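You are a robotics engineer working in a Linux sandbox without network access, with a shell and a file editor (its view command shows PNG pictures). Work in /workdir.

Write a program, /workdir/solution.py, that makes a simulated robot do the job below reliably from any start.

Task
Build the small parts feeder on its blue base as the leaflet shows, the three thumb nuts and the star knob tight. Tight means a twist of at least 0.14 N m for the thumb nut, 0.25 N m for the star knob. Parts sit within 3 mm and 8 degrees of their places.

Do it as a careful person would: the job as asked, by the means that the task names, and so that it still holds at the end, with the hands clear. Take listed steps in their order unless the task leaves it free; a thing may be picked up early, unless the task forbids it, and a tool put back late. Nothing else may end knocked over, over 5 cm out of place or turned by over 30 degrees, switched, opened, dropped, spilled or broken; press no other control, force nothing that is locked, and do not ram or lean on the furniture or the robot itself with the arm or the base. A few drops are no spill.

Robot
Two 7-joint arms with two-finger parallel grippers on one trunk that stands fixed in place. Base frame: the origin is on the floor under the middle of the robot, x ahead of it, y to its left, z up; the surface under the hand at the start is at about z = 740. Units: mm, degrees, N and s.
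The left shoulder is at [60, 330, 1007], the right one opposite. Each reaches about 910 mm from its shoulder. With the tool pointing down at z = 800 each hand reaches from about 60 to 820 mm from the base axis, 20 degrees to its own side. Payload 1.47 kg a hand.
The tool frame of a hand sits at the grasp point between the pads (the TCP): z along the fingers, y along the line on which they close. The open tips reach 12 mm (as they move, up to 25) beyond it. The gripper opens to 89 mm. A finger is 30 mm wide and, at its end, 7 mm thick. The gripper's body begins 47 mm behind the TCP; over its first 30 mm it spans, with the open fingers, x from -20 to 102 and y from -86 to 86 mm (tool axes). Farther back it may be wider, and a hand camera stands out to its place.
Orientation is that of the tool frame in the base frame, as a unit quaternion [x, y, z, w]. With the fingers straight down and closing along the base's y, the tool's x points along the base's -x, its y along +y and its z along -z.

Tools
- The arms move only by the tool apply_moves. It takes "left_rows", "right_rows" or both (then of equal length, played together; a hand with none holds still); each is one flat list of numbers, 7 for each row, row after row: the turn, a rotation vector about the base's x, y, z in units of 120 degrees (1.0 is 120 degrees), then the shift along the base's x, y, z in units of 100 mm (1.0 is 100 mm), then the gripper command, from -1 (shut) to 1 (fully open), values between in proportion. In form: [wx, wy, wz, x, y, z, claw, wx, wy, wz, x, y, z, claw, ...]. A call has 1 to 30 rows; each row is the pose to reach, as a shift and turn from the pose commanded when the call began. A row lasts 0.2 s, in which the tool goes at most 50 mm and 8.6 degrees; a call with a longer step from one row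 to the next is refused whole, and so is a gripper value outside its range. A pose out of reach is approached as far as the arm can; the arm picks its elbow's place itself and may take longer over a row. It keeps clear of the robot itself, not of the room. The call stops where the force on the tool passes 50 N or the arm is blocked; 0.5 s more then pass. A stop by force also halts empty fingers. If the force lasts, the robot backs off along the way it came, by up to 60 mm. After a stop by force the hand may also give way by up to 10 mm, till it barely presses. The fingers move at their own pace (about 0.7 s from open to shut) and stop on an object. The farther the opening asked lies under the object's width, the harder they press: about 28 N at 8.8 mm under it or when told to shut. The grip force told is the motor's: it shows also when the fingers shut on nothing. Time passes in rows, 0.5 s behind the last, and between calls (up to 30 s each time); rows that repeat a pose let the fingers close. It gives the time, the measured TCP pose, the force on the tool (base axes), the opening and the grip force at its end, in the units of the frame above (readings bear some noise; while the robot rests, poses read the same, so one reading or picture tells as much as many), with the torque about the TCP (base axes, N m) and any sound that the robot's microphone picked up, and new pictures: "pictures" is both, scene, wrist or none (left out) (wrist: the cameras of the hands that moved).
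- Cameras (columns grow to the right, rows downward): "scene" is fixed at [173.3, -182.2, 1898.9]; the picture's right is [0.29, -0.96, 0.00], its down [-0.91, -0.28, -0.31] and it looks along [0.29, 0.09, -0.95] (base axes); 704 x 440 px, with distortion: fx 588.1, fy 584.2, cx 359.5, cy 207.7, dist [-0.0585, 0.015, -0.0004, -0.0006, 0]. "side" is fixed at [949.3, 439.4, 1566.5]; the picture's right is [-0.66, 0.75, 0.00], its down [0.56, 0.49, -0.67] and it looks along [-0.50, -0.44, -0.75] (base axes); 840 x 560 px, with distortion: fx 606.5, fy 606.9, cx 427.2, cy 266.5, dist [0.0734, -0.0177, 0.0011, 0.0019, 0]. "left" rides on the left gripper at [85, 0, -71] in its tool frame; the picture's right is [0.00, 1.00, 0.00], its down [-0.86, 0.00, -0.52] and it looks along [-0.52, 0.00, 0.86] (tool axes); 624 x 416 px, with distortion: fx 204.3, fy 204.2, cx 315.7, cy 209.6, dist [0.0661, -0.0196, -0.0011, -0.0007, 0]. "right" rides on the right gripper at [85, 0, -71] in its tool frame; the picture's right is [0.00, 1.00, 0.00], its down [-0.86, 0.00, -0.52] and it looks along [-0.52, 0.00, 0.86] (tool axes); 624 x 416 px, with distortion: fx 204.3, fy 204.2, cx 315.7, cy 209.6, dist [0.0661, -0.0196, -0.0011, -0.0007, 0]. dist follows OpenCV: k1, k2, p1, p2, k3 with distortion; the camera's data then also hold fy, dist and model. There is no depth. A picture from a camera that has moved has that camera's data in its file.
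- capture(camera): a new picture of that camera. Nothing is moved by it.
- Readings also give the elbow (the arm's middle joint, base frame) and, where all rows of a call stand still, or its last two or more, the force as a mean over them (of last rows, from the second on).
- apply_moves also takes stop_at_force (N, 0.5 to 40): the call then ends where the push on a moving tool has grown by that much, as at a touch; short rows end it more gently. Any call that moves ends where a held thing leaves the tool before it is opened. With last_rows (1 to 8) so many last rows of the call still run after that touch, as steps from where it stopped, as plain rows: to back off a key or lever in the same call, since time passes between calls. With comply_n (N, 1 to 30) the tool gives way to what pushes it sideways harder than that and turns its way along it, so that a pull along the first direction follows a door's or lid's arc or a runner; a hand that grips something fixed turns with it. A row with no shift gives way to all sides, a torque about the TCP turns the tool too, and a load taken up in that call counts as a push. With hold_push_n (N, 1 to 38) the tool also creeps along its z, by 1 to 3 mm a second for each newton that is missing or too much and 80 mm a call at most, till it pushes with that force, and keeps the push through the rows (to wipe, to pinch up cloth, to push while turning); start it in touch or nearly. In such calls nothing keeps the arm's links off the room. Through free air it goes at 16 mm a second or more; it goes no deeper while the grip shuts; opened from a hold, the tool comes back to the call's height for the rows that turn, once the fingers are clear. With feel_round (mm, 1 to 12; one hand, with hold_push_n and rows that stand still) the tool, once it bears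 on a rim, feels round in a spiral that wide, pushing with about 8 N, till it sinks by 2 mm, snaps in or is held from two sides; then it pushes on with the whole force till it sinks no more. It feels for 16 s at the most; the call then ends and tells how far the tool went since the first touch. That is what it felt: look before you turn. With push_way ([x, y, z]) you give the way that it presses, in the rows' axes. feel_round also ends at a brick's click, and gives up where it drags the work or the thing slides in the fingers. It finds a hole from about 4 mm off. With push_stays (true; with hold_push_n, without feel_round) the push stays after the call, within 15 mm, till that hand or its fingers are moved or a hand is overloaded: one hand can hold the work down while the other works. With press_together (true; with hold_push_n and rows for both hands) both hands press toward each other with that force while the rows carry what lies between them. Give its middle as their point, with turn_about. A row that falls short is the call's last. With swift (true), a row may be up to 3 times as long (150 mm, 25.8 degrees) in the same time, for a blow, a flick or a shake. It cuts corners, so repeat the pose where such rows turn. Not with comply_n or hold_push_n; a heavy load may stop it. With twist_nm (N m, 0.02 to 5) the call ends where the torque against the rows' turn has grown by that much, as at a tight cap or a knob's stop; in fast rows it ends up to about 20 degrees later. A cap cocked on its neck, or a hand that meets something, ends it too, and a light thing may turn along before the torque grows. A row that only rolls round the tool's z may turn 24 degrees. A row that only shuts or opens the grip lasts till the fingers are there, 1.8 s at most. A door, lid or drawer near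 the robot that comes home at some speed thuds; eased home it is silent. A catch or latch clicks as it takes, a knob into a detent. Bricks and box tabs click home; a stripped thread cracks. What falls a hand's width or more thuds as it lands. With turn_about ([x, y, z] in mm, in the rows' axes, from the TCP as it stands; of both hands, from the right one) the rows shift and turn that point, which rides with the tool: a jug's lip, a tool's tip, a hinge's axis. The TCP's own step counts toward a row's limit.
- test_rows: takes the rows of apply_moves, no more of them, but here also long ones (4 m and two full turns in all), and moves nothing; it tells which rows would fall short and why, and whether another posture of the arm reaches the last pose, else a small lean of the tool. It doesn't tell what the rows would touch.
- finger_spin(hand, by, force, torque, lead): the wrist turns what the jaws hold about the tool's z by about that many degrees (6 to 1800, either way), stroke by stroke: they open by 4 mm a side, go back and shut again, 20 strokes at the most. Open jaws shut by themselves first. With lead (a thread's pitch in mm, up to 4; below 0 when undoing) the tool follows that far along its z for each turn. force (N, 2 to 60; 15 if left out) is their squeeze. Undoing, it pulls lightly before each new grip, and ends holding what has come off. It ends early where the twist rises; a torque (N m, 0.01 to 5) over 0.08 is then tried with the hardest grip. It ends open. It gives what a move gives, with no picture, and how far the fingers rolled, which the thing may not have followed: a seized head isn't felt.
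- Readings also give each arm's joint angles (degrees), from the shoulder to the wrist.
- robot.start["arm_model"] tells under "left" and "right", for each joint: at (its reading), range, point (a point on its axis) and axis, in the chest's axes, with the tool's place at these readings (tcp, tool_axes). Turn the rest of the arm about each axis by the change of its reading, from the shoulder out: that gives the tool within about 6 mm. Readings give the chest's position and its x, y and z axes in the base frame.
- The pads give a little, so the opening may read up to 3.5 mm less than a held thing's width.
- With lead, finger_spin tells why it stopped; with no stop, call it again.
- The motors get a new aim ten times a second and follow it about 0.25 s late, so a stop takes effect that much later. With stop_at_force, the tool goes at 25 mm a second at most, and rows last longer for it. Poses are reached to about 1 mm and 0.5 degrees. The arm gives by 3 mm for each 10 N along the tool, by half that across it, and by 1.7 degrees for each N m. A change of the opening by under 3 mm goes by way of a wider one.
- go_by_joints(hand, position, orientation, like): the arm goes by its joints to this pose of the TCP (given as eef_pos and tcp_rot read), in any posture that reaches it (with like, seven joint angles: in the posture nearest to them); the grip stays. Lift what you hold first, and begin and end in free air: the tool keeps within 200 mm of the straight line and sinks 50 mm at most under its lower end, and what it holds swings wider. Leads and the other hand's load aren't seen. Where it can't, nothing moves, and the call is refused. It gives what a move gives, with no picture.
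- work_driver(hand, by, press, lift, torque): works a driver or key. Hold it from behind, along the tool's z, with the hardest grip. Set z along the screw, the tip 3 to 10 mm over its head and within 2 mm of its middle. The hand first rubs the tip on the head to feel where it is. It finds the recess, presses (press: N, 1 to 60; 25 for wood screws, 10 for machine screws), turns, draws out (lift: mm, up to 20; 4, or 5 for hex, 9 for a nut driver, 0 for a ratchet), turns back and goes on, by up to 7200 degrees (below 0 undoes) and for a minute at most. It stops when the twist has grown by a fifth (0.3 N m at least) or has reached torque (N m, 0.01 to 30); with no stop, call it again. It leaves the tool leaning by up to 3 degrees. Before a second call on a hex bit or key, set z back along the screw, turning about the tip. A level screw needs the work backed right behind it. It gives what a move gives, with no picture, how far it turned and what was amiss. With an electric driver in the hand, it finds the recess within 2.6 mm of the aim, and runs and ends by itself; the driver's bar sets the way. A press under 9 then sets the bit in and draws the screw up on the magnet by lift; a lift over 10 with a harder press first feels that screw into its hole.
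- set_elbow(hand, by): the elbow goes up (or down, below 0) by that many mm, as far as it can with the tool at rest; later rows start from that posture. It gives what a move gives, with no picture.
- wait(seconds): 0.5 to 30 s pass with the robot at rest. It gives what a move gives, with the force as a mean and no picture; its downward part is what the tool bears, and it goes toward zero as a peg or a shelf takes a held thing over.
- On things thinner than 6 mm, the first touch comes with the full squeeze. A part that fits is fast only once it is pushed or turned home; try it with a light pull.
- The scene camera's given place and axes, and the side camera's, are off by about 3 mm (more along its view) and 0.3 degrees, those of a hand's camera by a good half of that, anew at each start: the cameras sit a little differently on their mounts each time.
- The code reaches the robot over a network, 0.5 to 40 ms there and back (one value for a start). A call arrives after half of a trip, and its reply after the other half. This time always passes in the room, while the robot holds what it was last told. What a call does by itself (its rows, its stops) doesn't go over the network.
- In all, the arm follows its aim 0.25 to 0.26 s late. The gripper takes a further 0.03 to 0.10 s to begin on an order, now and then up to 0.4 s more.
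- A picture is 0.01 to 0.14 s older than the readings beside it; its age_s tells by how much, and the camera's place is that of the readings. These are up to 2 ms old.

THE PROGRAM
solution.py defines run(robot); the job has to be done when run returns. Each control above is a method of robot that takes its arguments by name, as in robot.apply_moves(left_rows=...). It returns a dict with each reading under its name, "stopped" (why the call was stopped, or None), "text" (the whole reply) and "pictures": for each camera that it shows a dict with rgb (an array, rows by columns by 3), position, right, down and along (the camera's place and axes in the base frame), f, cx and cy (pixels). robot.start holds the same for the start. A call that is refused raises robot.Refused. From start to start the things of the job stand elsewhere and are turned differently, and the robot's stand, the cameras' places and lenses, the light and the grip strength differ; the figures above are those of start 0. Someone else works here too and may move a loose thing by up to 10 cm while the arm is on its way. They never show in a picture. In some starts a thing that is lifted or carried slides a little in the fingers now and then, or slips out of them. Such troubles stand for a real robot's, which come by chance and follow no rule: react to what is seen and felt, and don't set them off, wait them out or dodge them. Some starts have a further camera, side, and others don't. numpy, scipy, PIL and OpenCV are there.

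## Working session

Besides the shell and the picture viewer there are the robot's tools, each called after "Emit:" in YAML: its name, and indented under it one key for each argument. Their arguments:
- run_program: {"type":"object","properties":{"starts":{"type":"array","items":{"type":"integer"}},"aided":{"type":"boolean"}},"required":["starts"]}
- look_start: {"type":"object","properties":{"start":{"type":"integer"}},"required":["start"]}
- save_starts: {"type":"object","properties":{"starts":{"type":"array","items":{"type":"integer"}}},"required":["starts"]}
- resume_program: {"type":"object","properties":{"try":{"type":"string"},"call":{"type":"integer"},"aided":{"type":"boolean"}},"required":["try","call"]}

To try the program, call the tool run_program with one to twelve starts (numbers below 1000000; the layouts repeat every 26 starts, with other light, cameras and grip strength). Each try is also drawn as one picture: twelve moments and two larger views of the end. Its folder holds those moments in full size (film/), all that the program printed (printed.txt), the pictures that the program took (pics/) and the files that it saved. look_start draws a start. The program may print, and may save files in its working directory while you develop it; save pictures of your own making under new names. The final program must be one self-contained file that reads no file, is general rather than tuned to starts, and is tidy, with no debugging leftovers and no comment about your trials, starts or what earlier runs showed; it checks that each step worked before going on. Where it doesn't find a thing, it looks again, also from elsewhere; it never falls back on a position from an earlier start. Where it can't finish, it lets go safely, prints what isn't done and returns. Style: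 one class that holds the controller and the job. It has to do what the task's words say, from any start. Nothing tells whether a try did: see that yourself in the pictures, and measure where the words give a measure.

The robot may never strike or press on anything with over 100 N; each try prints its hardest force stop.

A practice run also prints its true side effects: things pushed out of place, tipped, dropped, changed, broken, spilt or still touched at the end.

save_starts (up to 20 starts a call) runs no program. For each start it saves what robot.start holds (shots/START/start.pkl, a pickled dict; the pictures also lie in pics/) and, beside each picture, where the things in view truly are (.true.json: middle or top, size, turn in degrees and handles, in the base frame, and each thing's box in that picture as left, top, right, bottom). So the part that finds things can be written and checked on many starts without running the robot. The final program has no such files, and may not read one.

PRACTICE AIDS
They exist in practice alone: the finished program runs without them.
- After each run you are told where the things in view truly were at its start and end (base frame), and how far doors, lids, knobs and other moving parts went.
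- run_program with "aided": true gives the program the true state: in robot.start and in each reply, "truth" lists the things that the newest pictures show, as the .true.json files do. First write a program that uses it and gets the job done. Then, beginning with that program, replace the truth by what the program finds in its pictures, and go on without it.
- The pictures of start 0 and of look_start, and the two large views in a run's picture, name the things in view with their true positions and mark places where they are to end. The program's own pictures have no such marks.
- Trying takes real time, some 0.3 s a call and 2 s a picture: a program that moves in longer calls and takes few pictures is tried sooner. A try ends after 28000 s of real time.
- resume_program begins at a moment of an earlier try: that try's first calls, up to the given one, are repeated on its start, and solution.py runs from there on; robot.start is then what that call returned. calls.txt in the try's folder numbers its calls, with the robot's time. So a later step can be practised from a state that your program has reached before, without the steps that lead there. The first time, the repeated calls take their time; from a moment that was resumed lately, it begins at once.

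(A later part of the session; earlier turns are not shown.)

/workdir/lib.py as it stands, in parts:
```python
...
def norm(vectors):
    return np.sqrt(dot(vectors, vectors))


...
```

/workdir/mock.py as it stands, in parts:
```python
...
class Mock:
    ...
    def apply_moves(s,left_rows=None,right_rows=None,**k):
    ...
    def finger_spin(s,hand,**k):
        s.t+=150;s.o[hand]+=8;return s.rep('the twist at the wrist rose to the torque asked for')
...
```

```bash
cd /workdir && grep -h "finger\|rolled" runs/009*/trace.txt runs/011*/trace.txt runs/010*/trace.txt 2>/dev/null | cut -c1-260 | head -40; ls runs
```

```text
  515.2 #367    finger_spin {'by': 1800, 'force': 15, 'torque': 0.2, 'lead': 1.0} pos [435.1, -150.2, 878.4] F [0.4, -0.4, -0.3] M [0.02, -0.04, -0.01] o 29.3 | fingers rolled: 1090.0 strokes: 7
  576.5 #368    finger_spin {'by': 1800, 'force': 15, 'torque': 0.2, 'lead': 1.0} pos [436.2, -150.3, 876.7] F [0.2, 0.4, 0.4] M [-0.03, -0.02, 0.02] o 29.3 | fingers rolled: 1090.0 strokes: 7
  644.6 #369    finger_spin {'by': 1800, 'force': 15, 'torque': 0.2, 'lead': 1.0} pos [436.0, -149.9, 877.0] F [-0.6, 0.3, -0.1] M [0.01, -0.01, 0.02] o 29.6 | fingers rolled: 183.0 strokes: 4 stopped: it turns too hard, or the strokes slip, at about 0.18 N m
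  678.6 #370    finger_spin {'by': 1800, 'force': 15, 'torque': 0.2, 'lead': 1.0} pos [435.0, -149.0, 876.9] F [-0.3, 0.6, 0.1] M [-0.02, 0.02, 0.03] o 29.3 | fingers rolled: 343.0 strokes: 5 stopped: it turns too hard, or the strokes slip, at about 0.18 N m
  718.7 #371    finger_spin {'by': 1800, 'force': 15, 'torque': 0.2, 'lead': 1.0} pos [436.9, -150.2, 877.2] F [-0.3, -0.3, -0.7] M [0.02, 0.01, -0.01] o 29.3 | fingers rolled: 153.0 strokes: 4 stopped: it turns too hard, or the strokes slip, at about 0.18 N m
  746.3 #372    finger_spin {'by': 1800, 'force': 15, 'torque': 0.2, 'lead': 1.0} pos [437.9, -148.9, 877.4] F [-0.2, -0.3, 0.2] M [-0.03, -0.03, -0.02] o 29.3 | fingers rolled: 163.0 strokes: 4 stopped: it turns too hard, or the strokes slip, at about 0.19 N 
  835.9 #428    finger_spin {'by': 1800, 'force': 15, 'torque': 0.2, 'lead': 1.0} pos [506.8, -210.3, 881.7] F [0.6, -0.5, 0.7] M [0.0, 0.0, 0.0] o 29.3 | fingers rolled: 1090.0 strokes: 7
  895.4 #429    finger_spin {'by': 1800, 'force': 15, 'torque': 0.2, 'lead': 1.0} pos [506.1, -211.3, 879.1] F [0.5, 0.0, -1.1] M [0.02, 0.01, 0.0] o 30.0 | fingers rolled: 900.0 strokes: 6
  958.6 #430    finger_spin {'by': 1800, 'force': 15, 'torque': 0.2, 'lead': 1.0} pos [505.7, -211.6, 878.9] F [1.0, 0.7, -0.6] M [0.0, 0.02, 0.0] o 28.7 | fingers rolled: 440.0 strokes: 5 stopped: it turns too hard, or the strokes slip, at about 0.18 N m
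 1003.3 #431    finger_spin {'by': 1800, 'force': 15, 'torque': 0.2, 'lead': 1.0} pos [506.0, -211.8, 878.0] F [0.3, -0.8, -1.6] M [-0.01, 0.03, 0.0] o 29.3 | fingers rolled: 120.0 strokes: 5 stopped: it turns too hard, or the strokes slip, at about 0.19 N m
 1043.6 #432    finger_spin {'by': 1800, 'force': 15, 'torque': 0.2, 'lead': 1.0} pos [505.7, -211.9, 878.4] F [0.3, 0.1, 0.2] M [0.0, -0.01, 0.0] o 29.9 | fingers rolled: 185.0 strokes: 4 stopped: it turns too hard, or the strokes slip, at about 0.17 N m
 1071.1 #433    finger_spin {'by': 1800, 'force': 15, 'torque': 0.2, 'lead': 1.0} pos [506.4, -212.2, 878.3] F [-0.3, -0.1, 0.3] M [0.02, -0.02, 0.03] o 29.9 | fingers rolled: 123.0 strokes: 4 stopped: it turns too hard, or the strokes slip, at about 0.17 N m
 1164.8 #486    finger_spin {'by': 1800, 'force': 15, 'torque': 0.2, 'lead': 1.0} pos [525.4, -118.4, 873.9] F [3.2, -0.9, -2.5] M [0.07, 0.06, 0.16] o 29.4 | fingers rolled: 129.0 strokes: 3 stopped: the twist at the wrist rose to the torque asked for
  499.8 #363    finger  [536.0, -9.6, 874.9] F [-0.1, 0.8, 0.6] o 29.2  fingers rolled: 1150.0 
  568.4 #364    finger  [541.4, -8.7, 876.0] F [0.0, -0.2, 0.5] o 74.3  fingers rolled: 821.0 
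  634.7 #365    finger  [536.3, -9.6, 875.9] F [0.2, -0.4, 1.1] o 29.0 the twist at the wrist rose to the torque asked for fingers rolled: 209.0 
 1026.3 #612    finger  [483.8, -87.6, 876.1] F [-0.7, 0.0, 0.7] o 29.3  fingers rolled: 1060.0 
 1085.4 #613    finger  [483.3, -86.9, 874.0] F [-0.3, -0.4, -0.1] o 29.3  fingers rolled: 1080.0 
 1152.3 #614    finger  [482.7, -87.6, 875.0] F [0.4, 0.2, -0.7] o 49.1 the twist at the wrist rose to the torque asked for fingers rolled: 183.0 
 1657.9 #930    finger  [577.4, -94.8, 877.6] F [0.6, -0.1, -0.5] o 28.9  fingers rolled: 1210.0 
 1718.2 #931    finger  [576.6, -94.7, 874.3] F [0.3, 0.5, -0.5] o 28.9 the twist at the wrist rose to the torque asked for fingers rolled: 959.0 
  422.4 #307    finger  [513.7, -87.0, 874.2] F [0.3, 0.1, -0.3] o 29.8  fingers rolled: 1180.0 
  491.9 #308    finger  [517.0, -83.3, 878.1] F [-0.2, 0.0, -0.2] o 49.9  fingers rolled: 911.0 
  561.4 #309    finger  [513.1, -86.0, 878.2] F [0.1, 0.5, -0.1] o 30.1 it turns too hard, or the strokes slip, at about 0.20 N m fingers rolled: 84.0 
  626.9 #348    finger  [440.6, -29.8, 875.3] F [-0.2, -0.1, 0.1] o 29.1  fingers rolled: 1110.0 
  687.5 #349    finger  [440.3, -29.6, 873.3] F [-0.5, -0.2, -0.1] o 29.1  fingers rolled: 1070.0 
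  755.6 #350    finger  [439.7, -29.4, 874.1] F [-0.4, 1.3, -0.3] o 28.7 the twist at the wrist rose to the torque asked for fingers rolled: 2.0 
  821.2 #392    finger  [426.8, -123.6, 874.7] F [-0.6, 0.4, -0.2] o 29.1  fingers rolled: 1200.0 
  882.7 #393    finger  [427.5, -123.2, 873.8] F [-0.4, -0.6, -1.3] o 29.9  fingers rolled: 640.0 
  948.1 #394    finger  [427.8, -123.0, 875.2] F [0.5, 1.0, 0.1] o 29.4 the twist at the wrist rose to the torque asked for fingers rolled: 336.0 
  584.7 #415    finger  [533.9, -33.6, 876.2] F [0.3, -0.1, 0.8] o 29.2  fingers rolled: 1160.0 
  645.9 #416    finger  [532.4, -33.5, 873.6] F [0.0, 0.7, 0.7] o 29.2 the twist at the wrist rose to the torque asked for fingers rolled: 1031.0 
  830.8 #488    finger  [582.6, 47.0, 875.8] F [-1.0, -0.5, 0.2] o 29.1  fingers rolled: 1120.0 
  890.3 #489    finger  [583.4, 45.8, 873.0] F [0.7, -0.4, 0.1] o 29.1  fingers rolled: 1080.0 
  958.4 #490    finger  [582.1, 46.6, 875.7] F [-1.1, 0.7, 0.0] o 29.3  fingers rolled: 720.0 
 1023.1 #491    finger  [581.7, 46.7, 875.6] F [0.1, 0.4, 0.0] o 29.2  fingers rolled: 900.0 
 1089.0 #492    finger  [583.3, 46.5, 876.4] F [-0.1, 0.0, 0.5] o 29.5  fingers rolled: 900.0 
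 1156.9 #493    finger  [582.9, 46.7, 876.3] F [0.3, -1.0, -0.3] o 29.1 it turns too hard, or the strokes slip, at about 0.19 N m fingers rolled: 184.0 
 1430.3 #659    finger  [489.4, 50.1, 875.7] F [-0.5, 0.2, 0.2] o 29.4  fingers rolled: 1100.0 
 1490.0 #660    finger  [489.0, 50.0, 873.3] F [0.4, 0.8, 0.0] o 29.4  fingers rolled: 1080.0 
003_start0
004_start0
005_start0
006_start26
006_start27
006_start28
006_start29
007_start31
007_start34
007_start36
007_start37
007_start40
007_start41
007_start42
007_start43
007_start44
007_start45
007_start49
007_start50
008_start0
008_start1
008_start12
008_start17
008_start4
008_start7
009_start1
010_start1
011_start0
011_start12
011_start13
011_start14
011_start19
011_start2
011_start4
011_start7
012_start13
012_start21
012_start27
012_start4
012_start6
012_start8
```

```bash
cd /workdir && sed -n 395,402p runs/012_start4/calls.txt | cut -c1-200; cat > solution.py <<'EOF'
import numpy as np
from scipy.spatial.transform import Rotation
def run(robot):
    st = {'ang': 0.0}
    def nut(r):
        L = [x for x in r.get('truth') or [] if x['name'].endswith('nut')]
        return min(L, key=lambda x: np.linalg.norm(np.array(r['left_eef_pos']) - x['centre']))['yaw'] if L else None
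    def roll(angles, claw, **k):
        rows = []
        for a in angles: rows += [0, 0, -a / 120, 0, 0, 0, claw]
        return robot.apply_moves(left_rows=rows, **k)
    r = robot.start
    OPEN = 2 * 27 / 88.8 - 1
    def stroke(step, limit, span=70):
        nonlocal r
        back = 95 - r['left_joint angles'][6]
        n = int(abs(back) / 20) + 1
        r = roll([0] + list(np.linspace(0, -back, n + 1)[1:]), OPEN)
        r = roll([0], -1)
        y0 = nut(r)
        r = roll(list(np.arange(step, span + 1, step))[:30], -1, twist_nm=limit)
        print(f"step {step} limit {limit} y {y0}->{nut(r)} j{r['left_joint angles'][6]} T{r['left_ft_torque'][2]} g{r['left_grip_force']} F{r['left_wrist_force']}", 'STOP' if r['stopped'] else '')
    for step, limits in ((3, (0.11, 0.125, 0.14, 0.15, 0.16, 0.17)), (8, (0.14, 0.155, 0.17, 0.185)), (16, (0.14, 0.16, 0.18, 0.2)), (1.5, (0.12, 0.14, 0.155))):
        for limit in limits: stroke(step, limit, 70 if step > 2 else 45)
    r = roll([0], OPEN)
    for tq in (0.16, 0.2):
        r = robot.finger_spin(hand='left', by=120, force=40, torque=tq, lead=1.0)
        print('spin', tq, nut(r), r['stopped'], r['t'], [l for l in r['text'].split('\n') if 'roll' in l or 'strokes' in l], r['left_opening'])
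EOF
```

```text
395 608.5 s apply_moves
396 610.9 s apply_moves
397 613.6 s apply_moves
398 615.2 s apply_moves
399 616.7 s apply_moves
400 624.6 s apply_moves
401 626.6 s apply_moves
402 627.8 s apply_moves
```

Emit:
resume_program:
  try: "012_start4"
  call: 398
  aided: true

```text
start 4: the program ran to its end; ended at 760 s after 54 calls; force stops 0; side effects: none; picture: runs/013_start4/film.png
truly, at the start (base frame, mm): feeder base middle [456.0, -130.0, 757.0], turned -90.0 degrees; magnet coil middle [592.0, -79.0, 773.0], turned -77.0 degrees; spring pack middle [259.0, -80.0, 792.0], turned -96.0 degrees; spring pack middle [485.0, 54.0, 784.0], turned -45.0 degrees; spring pack middle [347.0, -260.0, 784.0], turned 86.0 degrees; drive plate middle [342.0, 200.0, 777.0], turned -69.0 degrees; drive cover middle [610.0, 224.0, 784.0], turned -106.0 degrees; small feeder bowl middle [448.0, -543.0, 762.0], turned 96.0 degrees; centre cone middle [620.0, -247.0, 749.0], turned 97.0 degrees; clamp washer middle [292.0, -305.0, 758.0], turned -90.0 degrees; track wiper middle [610.0, -148.0, 757.0], turned 177.0 degrees; air jet middle [470.0, -301.0, 765.0], turned 127.0 degrees; light gate middle [547.0, 68.0, 757.0], turned 16.0 degrees; thumb nut middle [230.0, 68.0, 747.0], turned -129.0 degrees; thumb nut middle [368.0, -394.0, 747.0], turned -73.0 degrees; thumb nut middle [299.0, -208.0, 755.0], turned -81.0 degrees
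truly, at the end (base frame, mm): feeder base middle [456.0, -130.0, 757.0], turned -90.0 degrees; magnet coil middle [592.0, -79.0, 773.0], turned -77.0 degrees; spring pack middle [433.0, -83.0, 808.0], turned 30.0 degrees; spring pack middle [514.0, -131.0, 808.0], turned -91.0 degrees; spring pack middle [433.0, -177.0, 808.0], turned 150.0 degrees; drive plate middle [460.0, -131.0, 871.0], turned -90.0 degrees; drive cover middle [610.0, 224.0, 784.0], turned -106.0 degrees; small feeder bowl middle [448.0, -543.0, 762.0], turned 96.0 degrees; centre cone middle [620.0, -247.0, 749.0], turned 97.0 degrees; clamp washer middle [292.0, -305.0, 758.0], turned -90.0 degrees; track wiper middle [610.0, -148.0, 757.0], turned 177.0 degrees; air jet middle [470.0, -301.0, 765.0], turned 127.0 degrees; light gate middle [547.0, 68.0, 757.0], turned 16.0 degrees; thumb nut middle [230.0, 68.0, 747.0], turned -129.0 degrees; thumb nut middle [368.0, -394.0, 747.0], turned -73.0 degrees; thumb nut middle [323.0, -229.0, 758.0], turned -174.0 degrees
step 3 limit 0.11 y -174.0->-174.0 j23.5 T0.01 g22.2 F[-0.4, -0.1, 0.3] 
step 3 limit 0.125 y -174.0->-174.0 j25.1 T0.02 g22.6 F[0.3, 0.2, -0.4] 
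step 3 limit 0.14 y -174.0->-174.0 j26.6 T-0.01 g22.3 F[0.0, -0.7, 0.1] 
step 3 limit 0.15 y -174.0->-174.0 j25.6 T0.02 g21.7 F[-0.2, -0.6, 0.1] 
step 3 limit 0.16 y -174.0->-174.0 j26.1 T0.06 g22.3 F[-0.2, -0.3, 0.1] 
step 3 limit 0.17 y -174.0->-174.0 j25.7 T0.01 g22.4 F[-1.7, -0.4, -0.7] 
step 8 limit 0.14 y -174.0->-174.0 j30.5 T0.01 g21.8 F[-0.3, 0.0, -1.0] 
step 8 limit 0.155 y -174.0->-174.0 j31.6 T-0.04 g22.1 F[0.2, -0.9, -0.1] 
step 8 limit 0.17 y -174.0->-174.0 j30.6 T-0.02 g22.6 F[0.2, 0.1, 0.0] 
step 8 limit 0.185 y -174.0->-174.0 j31.1 T-0.05 g21.9 F[0.7, -0.6, 0.5] 
step 16 limit 0.14 y -174.0->-174.0 j31.7 T0.02 g22.2 F[-0.4, 0.0, -0.7] 
step 16 limit 0.16 y -174.0->-174.0 j30.6 T0.01 g22.2 F[0.2, 0.3, 0.1] 
step 16 limit 0.18 y -174.0->-174.0 j31.1 T0.0 g21.9 F[-0.1, -0.5, 0.1] 
step 16 limit 0.2 y -174.0->-174.0 j30.5 T0.04 g21.6 F[-0.5, 0.1, 0.0] 
step 1.5 limit 0.12 y -174.0->-174.0 j48.8 T0.08 g21.7 F[0.6, -0.4, 0.7] 
step 1.5 limit 0.14 y -174.0->-174.0 j50.6 T0.06 g22.2 F[0.2, 0.4, 0.7] 
step 1.5 limit 0.155 y -174.0->-174.0 j49.3 T0.05 g22.6 F[0.2, -0.3, 0.2] 
spin 0.16 -174.0 None 744.9 ['fingers rolled: 120.0', 'strokes: 3'] 12.8
spin 0.2 -174.0 None 760.3 ['fingers rolled: 120.0', 'strokes: 3'] 12.8
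```

```bash
cd /workdir && cat ed.py && cat src/d_search.py
```

```text
def sub(p,a,b,n=1):
    s=open(p).read();assert s.count(a)>=1,(p,a);open(p,'w').write(s.replace(a,b) if n==0 else s.replace(a,b,n))
def between(p,a,b,new):
    s=open(p).read();i=s.index(a);j=s.index(b,i) if b else len(s);open(p,'w').write(s[:i]+new+s[j:])


# ---------------------------------------------------------------- finding a model in pictures

SPIRAL = np.arange(160)
DIRECTIONS = (turn(2, 137.508 * SPIRAL) @ turn(1, np.degrees(np.arccos(1 - (SPIRAL + 0.5) / 80))))[:, :, 2]
BENCH = np.array([(170, -680), (980, 680)])
CHANCE_EDGE = 0.12
ROUND = range(0, 360, 30)


def draw_evenly(rows, weights, count):
    """So many rows, picked in proportion to the weights."""
    marks = (np.arange(count) * 0.618034 + 0.3) % 1 * weights.sum()
    return rows[np.searchsorted(np.cumsum(weights), marks)] if len(rows) else np.zeros((count, rows.shape[1]))


def surface_points(model, count):
    return draw_evenly(model.surface[:, :3], model.surface[:, 6], count)


def homogeneous(vectors, last):
    return np.vstack([vectors.T, np.full(len(vectors), last)]).astype(np.float32)


def sketch(model, eye, count, blockers=(), place=pose()):
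    """Samples of what an eye sees of a model: surface points, edge points and edge directions; the
    surface points' materials; and the whole area and length that the samples stand for."""
    edges, surface = seen_edges(model, eye, blockers, place), seen_surface(model, eye, blockers, place)
    length = edges[:, 6] * np.sqrt(1.000001 - dot(edges[:, 3:6], unit(eye - edges[:, :3])) ** 2)
    area = surface[:, 6] * dot(surface[:, 3:6], unit(eye - surface[:, :3]))
    edges, surface = draw_evenly(edges, length, count), draw_evenly(surface, area, count)
    samples = np.array([homogeneous(surface[:, :3], 1), homogeneous(edges[:, :3], 1), homogeneous(edges[:, 3:6], 0)])
    return samples, surface[:, 7].astype(np.int32), np.array([area.sum(), length.sum()])


def aspects(model):
    """The model's sketches from all directions, and their mean area and length."""
    if not model.aspects:
        sketches = [sketch(model, model.centre + way * (300 + model.radius), 64) for way in DIRECTIONS]
        samples, materials, sizes = map(np.array, zip(*sketches))
        model.aspects = samples, materials, sizes, sizes.mean(0)
    return model.aspects


def in_picture(view, poses, samples):
    """Homogeneous picture coordinates of groups of samples, for each pose."""
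    return np.moveaxis((view.lens @ inverse(view.pose)[:3] @ poses).astype(np.float32)[:, None] @ samples, 0, 2)


def edge_match(view, points, directions, blur):
    """For each pose, how strongly the picture shows the sampled edges within blur pixels."""
    columns, rows = points[:2] / np.maximum(points[2], 1)
    x, y = directions[0] - columns * directions[2], directions[1] - rows * directions[2]
    field = edge_field(view, columns, rows, blur)
    return ((field[..., 0] * (y * y - x * x) - 2 * field[..., 1] * x * y) / (x * x + y * y + 1e-6)).mean(1)


def placed(poses, points):
    """Points of a model at each of many poses."""
    return points @ poses[:, :3, :3].transpose(0, 2, 1) + poses[:, None, :3, 3]


def hole_match(model, view, poses):
    """For each pose, how much darker than their rims those of the model's holes look that face the camera."""
    total = 0
    for place, radius in model.holes:
        points = placed(poses, np.vstack([place[:3, 3], polygon(1.7 * radius, 0, 8, place)[1:]]))
        light = sample(view.light, *project(view, points)[:2], cv2.INTER_LINEAR) + 15.0
        contrast = np.tanh(3 * np.log(np.sort(light[:, 1:])[:, 1] / light[:, 0])).clip(-0.2) * (light.min(1) > 15)
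        facing = dot(poses[:, :3, :3] @ place[:3, 2], unit(view.pose[:3, 3] - points[:, 0]))
        total += contrast * (2 * facing).clip(0, 1) / len(model.holes)
    return total


def evidence(model, view, poses, samples, materials, sizes, blur):
    """How well a view bears out a sketch at each pose, and how much of the model it shows."""
    surface, points, directions = in_picture(view, poses, samples)
    scale = view.focal / max(surface[2].mean(), 60)
    bins = sample(view.bins, *surface[:2] / np.maximum(surface[2], 1))
    area, length = np.transpose(sizes / aspects(model)[3]) * min(scale, 1.2) ** 2
    colour, shown = VOTES.take(materials * VOTES.shape[1] + bins).mean(1), (bins > 0).mean(1)
    lines = edge_match(view, points, directions, blur * scale) - CHANCE_EDGE * shown
    holes = hole_match(model, view, poses) if blur < 2.5 else 0
    return 2 * lines * length + (colour + holes) * area, shown * area


def rate(model, poses, views, blur, count=64):
    """The evidence for each of many poses; edges may be about blur mm off."""
    samples, materials, sizes, _ = aspects(model)
    total, centres = np.zeros(len(poses)), poses[:, :3, :3] @ model.centre + poses[:, :3, 3]
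    for view in views:
        columns, rows, depth = project(view, centres)
        margin, (height, width) = model.radius * view.focal / depth / 2, view.free.shape
        inside = np.flatnonzero((np.minimum(columns, rows) > -margin) & (np.maximum(columns - width, rows - height) < margin) & (depth > 40))
        for first in range(0, len(inside), 600):
            chosen = inside[first:first + 600]
            way = (view.pose[:3, 3] - centres[chosen])[:, None] @ poses[chosen, :3, :3]
            side = (way[:, 0] @ DIRECTIONS.T).argmax(1)
            total[chosen] += evidence(model, view, poses[chosen], samples[side, ..., :count], materials[side, :count], sizes[side], blur)[0]
    return total


def judge(model, place, views, blockers=(), blur=0.3):
    """The evidence for one pose with all that hides it taken into account, and how much of it shows."""
    total = np.zeros(2)
    for view in views:
        seen = sketch(model, apply(inverse(place), view.pose[:3, 3]), 256, blockers, place)
        total += np.ravel(evidence(model, view, place[None], *seen, blur))
    return total


def surrounded(model, place, views):
    """How much the table round a thing has the thing's own colour."""
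    around = pose(*apply(place, model.centre)[:2], TABLE)
    grid = polygon(model.radius + 8, 0, 32, around)[None]
    return colour_layer(views, model.mark, grid).clip(0).mean() if model.mark else 0


def nearest_views(views, point, count):
    """The views that show a point largest."""
    views = [view for view in views if sample(view.free, *project(view, point[None])[:2])[0]]
    return sorted(views, key=lambda view: norm(view.pose[:3, 3] - point) / view.focal)[:count]


def spread_over(rotations, anchor, spots):
    """All poses with one of the rotations that put a point of the model at one of the spots."""
    poses = np.tile(np.eye(4, dtype=np.float32), (len(rotations), len(spots), 1, 1))
    poses[..., :3, :3] = rotations[:, None]
    poses[..., :3, 3] = spots - (rotations @ anchor)[:, None]
    return poses.reshape(-1, 4, 4)


def lowest(model, poses):
    """The height of the model's lowest point at each pose."""
    return (poses[..., 2, :3] @ model.corners.T).min(-1) + poses[..., 2, 3]


def distinct(model, poses, scores, count, apart):
    """The best poses that lie so many mm apart from each other."""
    order = np.argsort(scores)[:-4000:-1]
    probes = model.centre + np.eye(3)[0 if model.period in (360, None) else 2:] * model.radius * 0.6
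    marks = placed(poses[order], np.vstack([model.centre, probes]))
    chosen, left = [], np.ones(len(order), bool)
    while left.any() and len(chosen) < count:
        chosen.append(left.argmax())
        left &= norm(marks - marks[chosen[-1]]).max(1) > apart
    return poses[order[chosen]].astype(float)


def climb(model, seeds, views, blurs, freedom, floor=None):
    """Improve poses by rounds of small random changes. Freedom weighs shifts and turns in the base's axes."""
    random = np.random.default_rng(0)
    for blur in blurs:
        size = blur * np.asarray(freedom) * np.repeat([0.8, 70 / model.radius], 3)
        changes = np.array([np.eye(4)] + [twist(vector) for vector in random.normal(size=(47, 6)) * size])
        centres = placed(seeds, model.centre[None])
        trials = changes @ seeds[:, None]
        trials[..., :3, 3] += centres - (changes[:, :3, :3] @ centres[..., None])[..., 0]
        if floor is not None:
            trials[..., 2, 3] += np.maximum(floor - lowest(model, trials), 0)
        scores = rate(model, trials.reshape(-1, 4, 4), views, blur).reshape(len(seeds), -1)
        seeds = trials[np.arange(len(seeds)), scores.argmax(1)]
    return seeds, scores.max(1)


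def colour_layer(views, material, grid):
    """How far the views agree that the points of a grid have a material's colour."""
    votes, weights = 0, 0.3
    for view in views:
        columns, rows, depth = project(view, grid)
        bins = sample(view.bins, columns, rows)
        weight = np.minimum(view.focal / depth, 1) * (bins > 0)
        votes, weights = votes + weight * VOTES[MATERIALS.index(material), bins].clip(-0.3), weights + weight
    return cv2.GaussianBlur(votes / weights, (0, 0), 1.5)


def table_span(views):
    """The near right and the far left corner of the table."""
    grid = grid_over(BENCH, 5, TABLE)
    bare = cv2.morphologyEx((colour_layer(views, "table", grid) > 0.05).astype(np.uint8), cv2.MORPH_OPEN, np.ones((5, 5)))
    xs, ys = grid[0, bare.mean(0) > 0.2, 0], grid[bare.mean(1) > 0.2, 0, 1]
    return np.array([(xs.min(), ys.min()), (xs.max(), ys.max())])


def attitudes(model, tumbled):
    """Rotations to try for a thing that rests on a level surface, or for one that may lean or lie any way."""
    step = min(900 / model.radius, 22.5)
    if model.period is None:
        return turn(2, middles(-12, 12, step)[0])
    if not tumbled:
        return np.vstack([turn(2, middles(0, 360 if pitch % 180 else model.period or 1, step)[0]) @ turn(1, pitch)
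                          for pitch in model.rests])
    if not model.mark:
        return np.array([turn(2, yaw) @ turn(1, pitch) for yaw in ROUND for pitch in (5, 12, 20)])
    leans = [turn(1, a) for a in range(0, 181 if model.period < 360 else 360, 30 if model.period else 45)]
    leans += [turn(0, a) for a in (60, 90, 120, -60, -90, -120) if model.period >= 180]
    return np.array([turn(2, yaw) @ rotation for yaw in middles(0, 360, step)[0] for rotation in leans])


def anchor_of(model):
    """The point of a model that is searched for: the middle of its marking colour, or its centre."""
    if not model.mark:
        return model.centre
    marked = model.surface[model.surface[:, 7] == MATERIALS.index(model.mark)]
    return np.average(marked[:, :3], 0, marked[:, 6])


def likely_spots(model, views, area, others, count, heights=(0,)):
    """The likeliest places for a model's anchor, if it rests at one of the heights above the table."""
    anchor = anchor_of(model)
    if model.mark:
        levels = np.unique(np.add.outer(heights, range(6, 50, 8)) // 8 * 8 + 6)
        grids = np.array([grid_over(area, 3, TABLE + level) for level in levels])
        layers = [colour_layer(views, model.mark, grid) for grid in grids]
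        layers = np.array([layer - cv2.blur(layer, (35, 35)).clip(0) for layer in layers])
        layers[layers > 0.02] *= distance(others, grids[layers > 0.02]) > 1
        best = layers.max(0)
        peaks = (layers == best) & (best == cv2.dilate(best, np.ones((9, 9)))) & (best > 0.02)
        spots = grids[peaks][np.argsort(-layers[peaks])]
    else:
        step = np.clip(model.radius / 9, 4, 14)
        grid = np.vstack([grid_over(area, step, TABLE + anchor[2] + z).reshape(-1, 3) for z in heights])
        fixture = model.period is None
        poses = spread_over(attitudes(model, False)[::2] if fixture else np.eye(3)[None], anchor, grid)
        probes = placed(poses, surface_points(model, int(model.radius / 10)))
        inside = distance(others, probes.reshape(-1, 3)).reshape(len(poses), -1) < (4 if fixture else -1)
        poses = poses[inside.mean(1) < 0.15]
        seeds = distinct(model, poses, rate(model, poses, views, step * 0.4, 40 if fixture else 16), 40 + 4 * count, 2 * step)
        seeds, scores = climb(model, seeds, views, step * np.array([0.5, 0.3]), (1, 1, 0, 0, 0, fixture))
        poses = distinct(model, seeds, scores, count, model.radius / 3)
        spots = poses[:, :3, :3] @ anchor + poses[:, :3, 3]
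    return spots[distance(others, spots) > -1][:count]


def best_along(model, place, views, moves, count):
    """Of a series of turns or slides, those at which the few features that tell them apart match best."""
    edges, surface = model.edges, model.surface
    way = unit(apply(inverse(moves[0]) @ moves[1], edges[:, :3]) - edges[:, :3])
    edges = draw_evenly(edges, edges[:, 6] * (np.abs(dot(way, edges[:, 3:6])) < 0.9) * (norm(edges[:, 7:10]) == 0), 150)
    boxes = [s for s in model.solids if s.kind == "box" and s.drawn]
    surface = surface[(surface[:, 5] > 0.9) & (distance(boxes, surface[:, :3]) < 0.1)]
    samples = np.array([homogeneous(edges[:, :3], 1), homogeneous(edges[:, 3:6], 0)])
    poses, total = place @ np.array(moves), 0
    for view in views:
        scale = view.focal / norm(view.pose[:3, 3] - apply(place, model.centre))
        match = edge_match(view, *in_picture(view, poses, samples), scale * model.radius ** 0.5 / 8) + hole_match(model, view, poses)
        if len(surface) and model.period:
            bins = sample(view.bins, *project(view, placed(poses, surface[:, :3]))[:2])
            match += 0.3 * VOTES[surface[:, 7].astype(int), bins].mean(1)
        total += min(scale, 1.2) ** 2 * match
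    return distinct(model, poses, total, count, 8)


def off_rest(model, place):
    """How far a pose leans from the nearest pitch at which the model can rest."""
    return min((lean(place) - pitch for pitch in model.rests), key=abs)


def polish(model, place, views, blockers, tumbled):
    """Refine a loose thing's pose, and set it at a resting pitch if it is near one."""
    reaches = (12, 8, 6, 4) * (model.period is None) + (3, 2, 1.5, 1, 0.7)
    if tumbled:
        place = refine(model, place, views, reaches, (8, 8, 8, 15, 15, 0.01 if model.period == 0 else 15), blockers)
    if abs(off_rest(model, place)) > min(9, 200 / model.radius):
        return place
    pitch = lean(place) - off_rest(model, place)
    rotation = swing(place[:3, 2], turn(2, bearing(place[:3, 2])) @ turn(1, pitch)[:, 2]) @ place[:3, :3]
    place = frame(rotation, apply(place, model.centre)) @ pose(*-model.centre)
    leeway = (8, 8, 0.3 if model.period is None else 8, 0.3, 0.3, 0.01 if model.period == 0 and abs(rotation[2, 2]) > 0.99 else 15)
    return refine(model, place, views, reaches, leeway, blockers, pivot=frame(rotation.T, model.centre))


def floating(model, place, others):
    """How far a pose lies above the table or the broad solid that would bear it, or below that; 5 mm at the most."""
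    points = apply(place, model.corners)
    low, drops = points[:, 2].min(), np.linspace(-5, 5, 41)
    feet = points[points[:, 2] < low + 1.5] - drops[:, None, None] * (0, 0, 1)
    inside = distance([s for s in others if s.size[1] > 5], feet.reshape(-1, 3)).reshape(len(drops), -1) < 0
    borne = (inside.mean(1) > 0.25) | (low - drops < TABLE) | (drops == 5)
    return 0 if borne[0] and low > TABLE + 9 else drops[borne.argmax()]


def doubt(model, place, others):
    """What speaks against a pose by itself: it floats, is sunk into its ground, or leans where it could rest."""
    leaning = (abs(off_rest(model, place)) > 2) * (0.05 if len(model.rests) == 1 else 0.25)
    upside_down = 0.1 * (lean(place) > 120 and model.period > 0)
    return max(abs(floating(model, place, others)) - 0.7, 0) * 1.6 / model.radius + leaning + upside_down


def candidates(model, spot, views, others, tumbled):
    """A few refined poses that match well with the model's anchor near a spot."""
    anchor, step, small = anchor_of(model), np.clip(model.radius / 7, 4, 12), model.radius < 60
    window = np.outer((-1, 1), (1, 1)) * step * (1 + (model.radius > 35))
    heights = np.arange(-3, 3) * step if tumbled and not small else (0,)
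    poses = spread_over(attitudes(model, tumbled), anchor, spot + np.vstack([grid_over(window, step, z).reshape(-1, 3) for z in heights]))
    poses[:, 2, 3] += (TABLE - lowest(model, poses)).clip(0)
    count = 3 if tumbled else 1 + len(model.rests)
    seeds = distinct(model, poses, rate(model, poses, views, step * 0.5, 24), 5 * count, step * 1.2)
    freedom = (1, 1, small or tumbled, tumbled, tumbled, 1)
    seeds, scores = climb(model, seeds, views, step * np.array([0.5, 0.4, 0.3, 0.2]), freedom, TABLE - 1)
    places = [polish(model, seed, views, others, tumbled) for seed in distinct(model, seeds, scores, count, 3)]
    if model.period is None:
        for way in ((0, 1), (1, 0)):
            slides = [pose(*np.multiply(way, length)) for length in range(-200, 200, 2)]
            places += [polish(model, best_along(model, place, views, slides, 1)[0], views, others, False) for place in places[-2:]]
    elif model.mark:
        flip = pose(*anchor, roll=180) @ pose(*-anchor)
        places += [polish(model, place @ flip, views, others, tumbled) for place in places[:2] if tumbled or len(model.rests) > 1]
    elif model.period:
        turns = [pose(yaw=angle) for angle in range(model.period)]
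        places += [polish(model, turned, views, others, tumbled)
                   for place, count in zip(places, (3, 1)) for turned in best_along(model, place, views, turns, count)]
    return places


def likeliest(model, places, views, others):
    """The pose that the views bear out best, and how well they agree with it."""
    ratings = np.array([judge(model, place, views, others) for place in places])
    doubts = np.array([doubt(model, place, others) for place in places])
    best = np.argmax(ratings[:, 0] - doubts * ratings[:, 1].max())
    total, shown = ratings[best]
    return places[best], total / (shown + 0.3) - doubts[best] - surrounded(model, places[best], views)


def find_at(model, spot, views, others, last=None):
    """The best pose for a model whose anchor is near a spot, and how well the pictures agree with it.
    Given its last known pose, this is tried too, and even a large part is allowed to lean."""
    views = nearest_views(views, spot, 7 if model.period is not None else 16)
    places = candidates(model, spot, views, others, False)
    if model.mark or last is not None:
        places += candidates(model, spot, views, others, True)
    if last is not None:
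        places.append(polish(model, last, views, others, abs(off_rest(model, last)) > 2))
    return likeliest(model, places, views, others)
```

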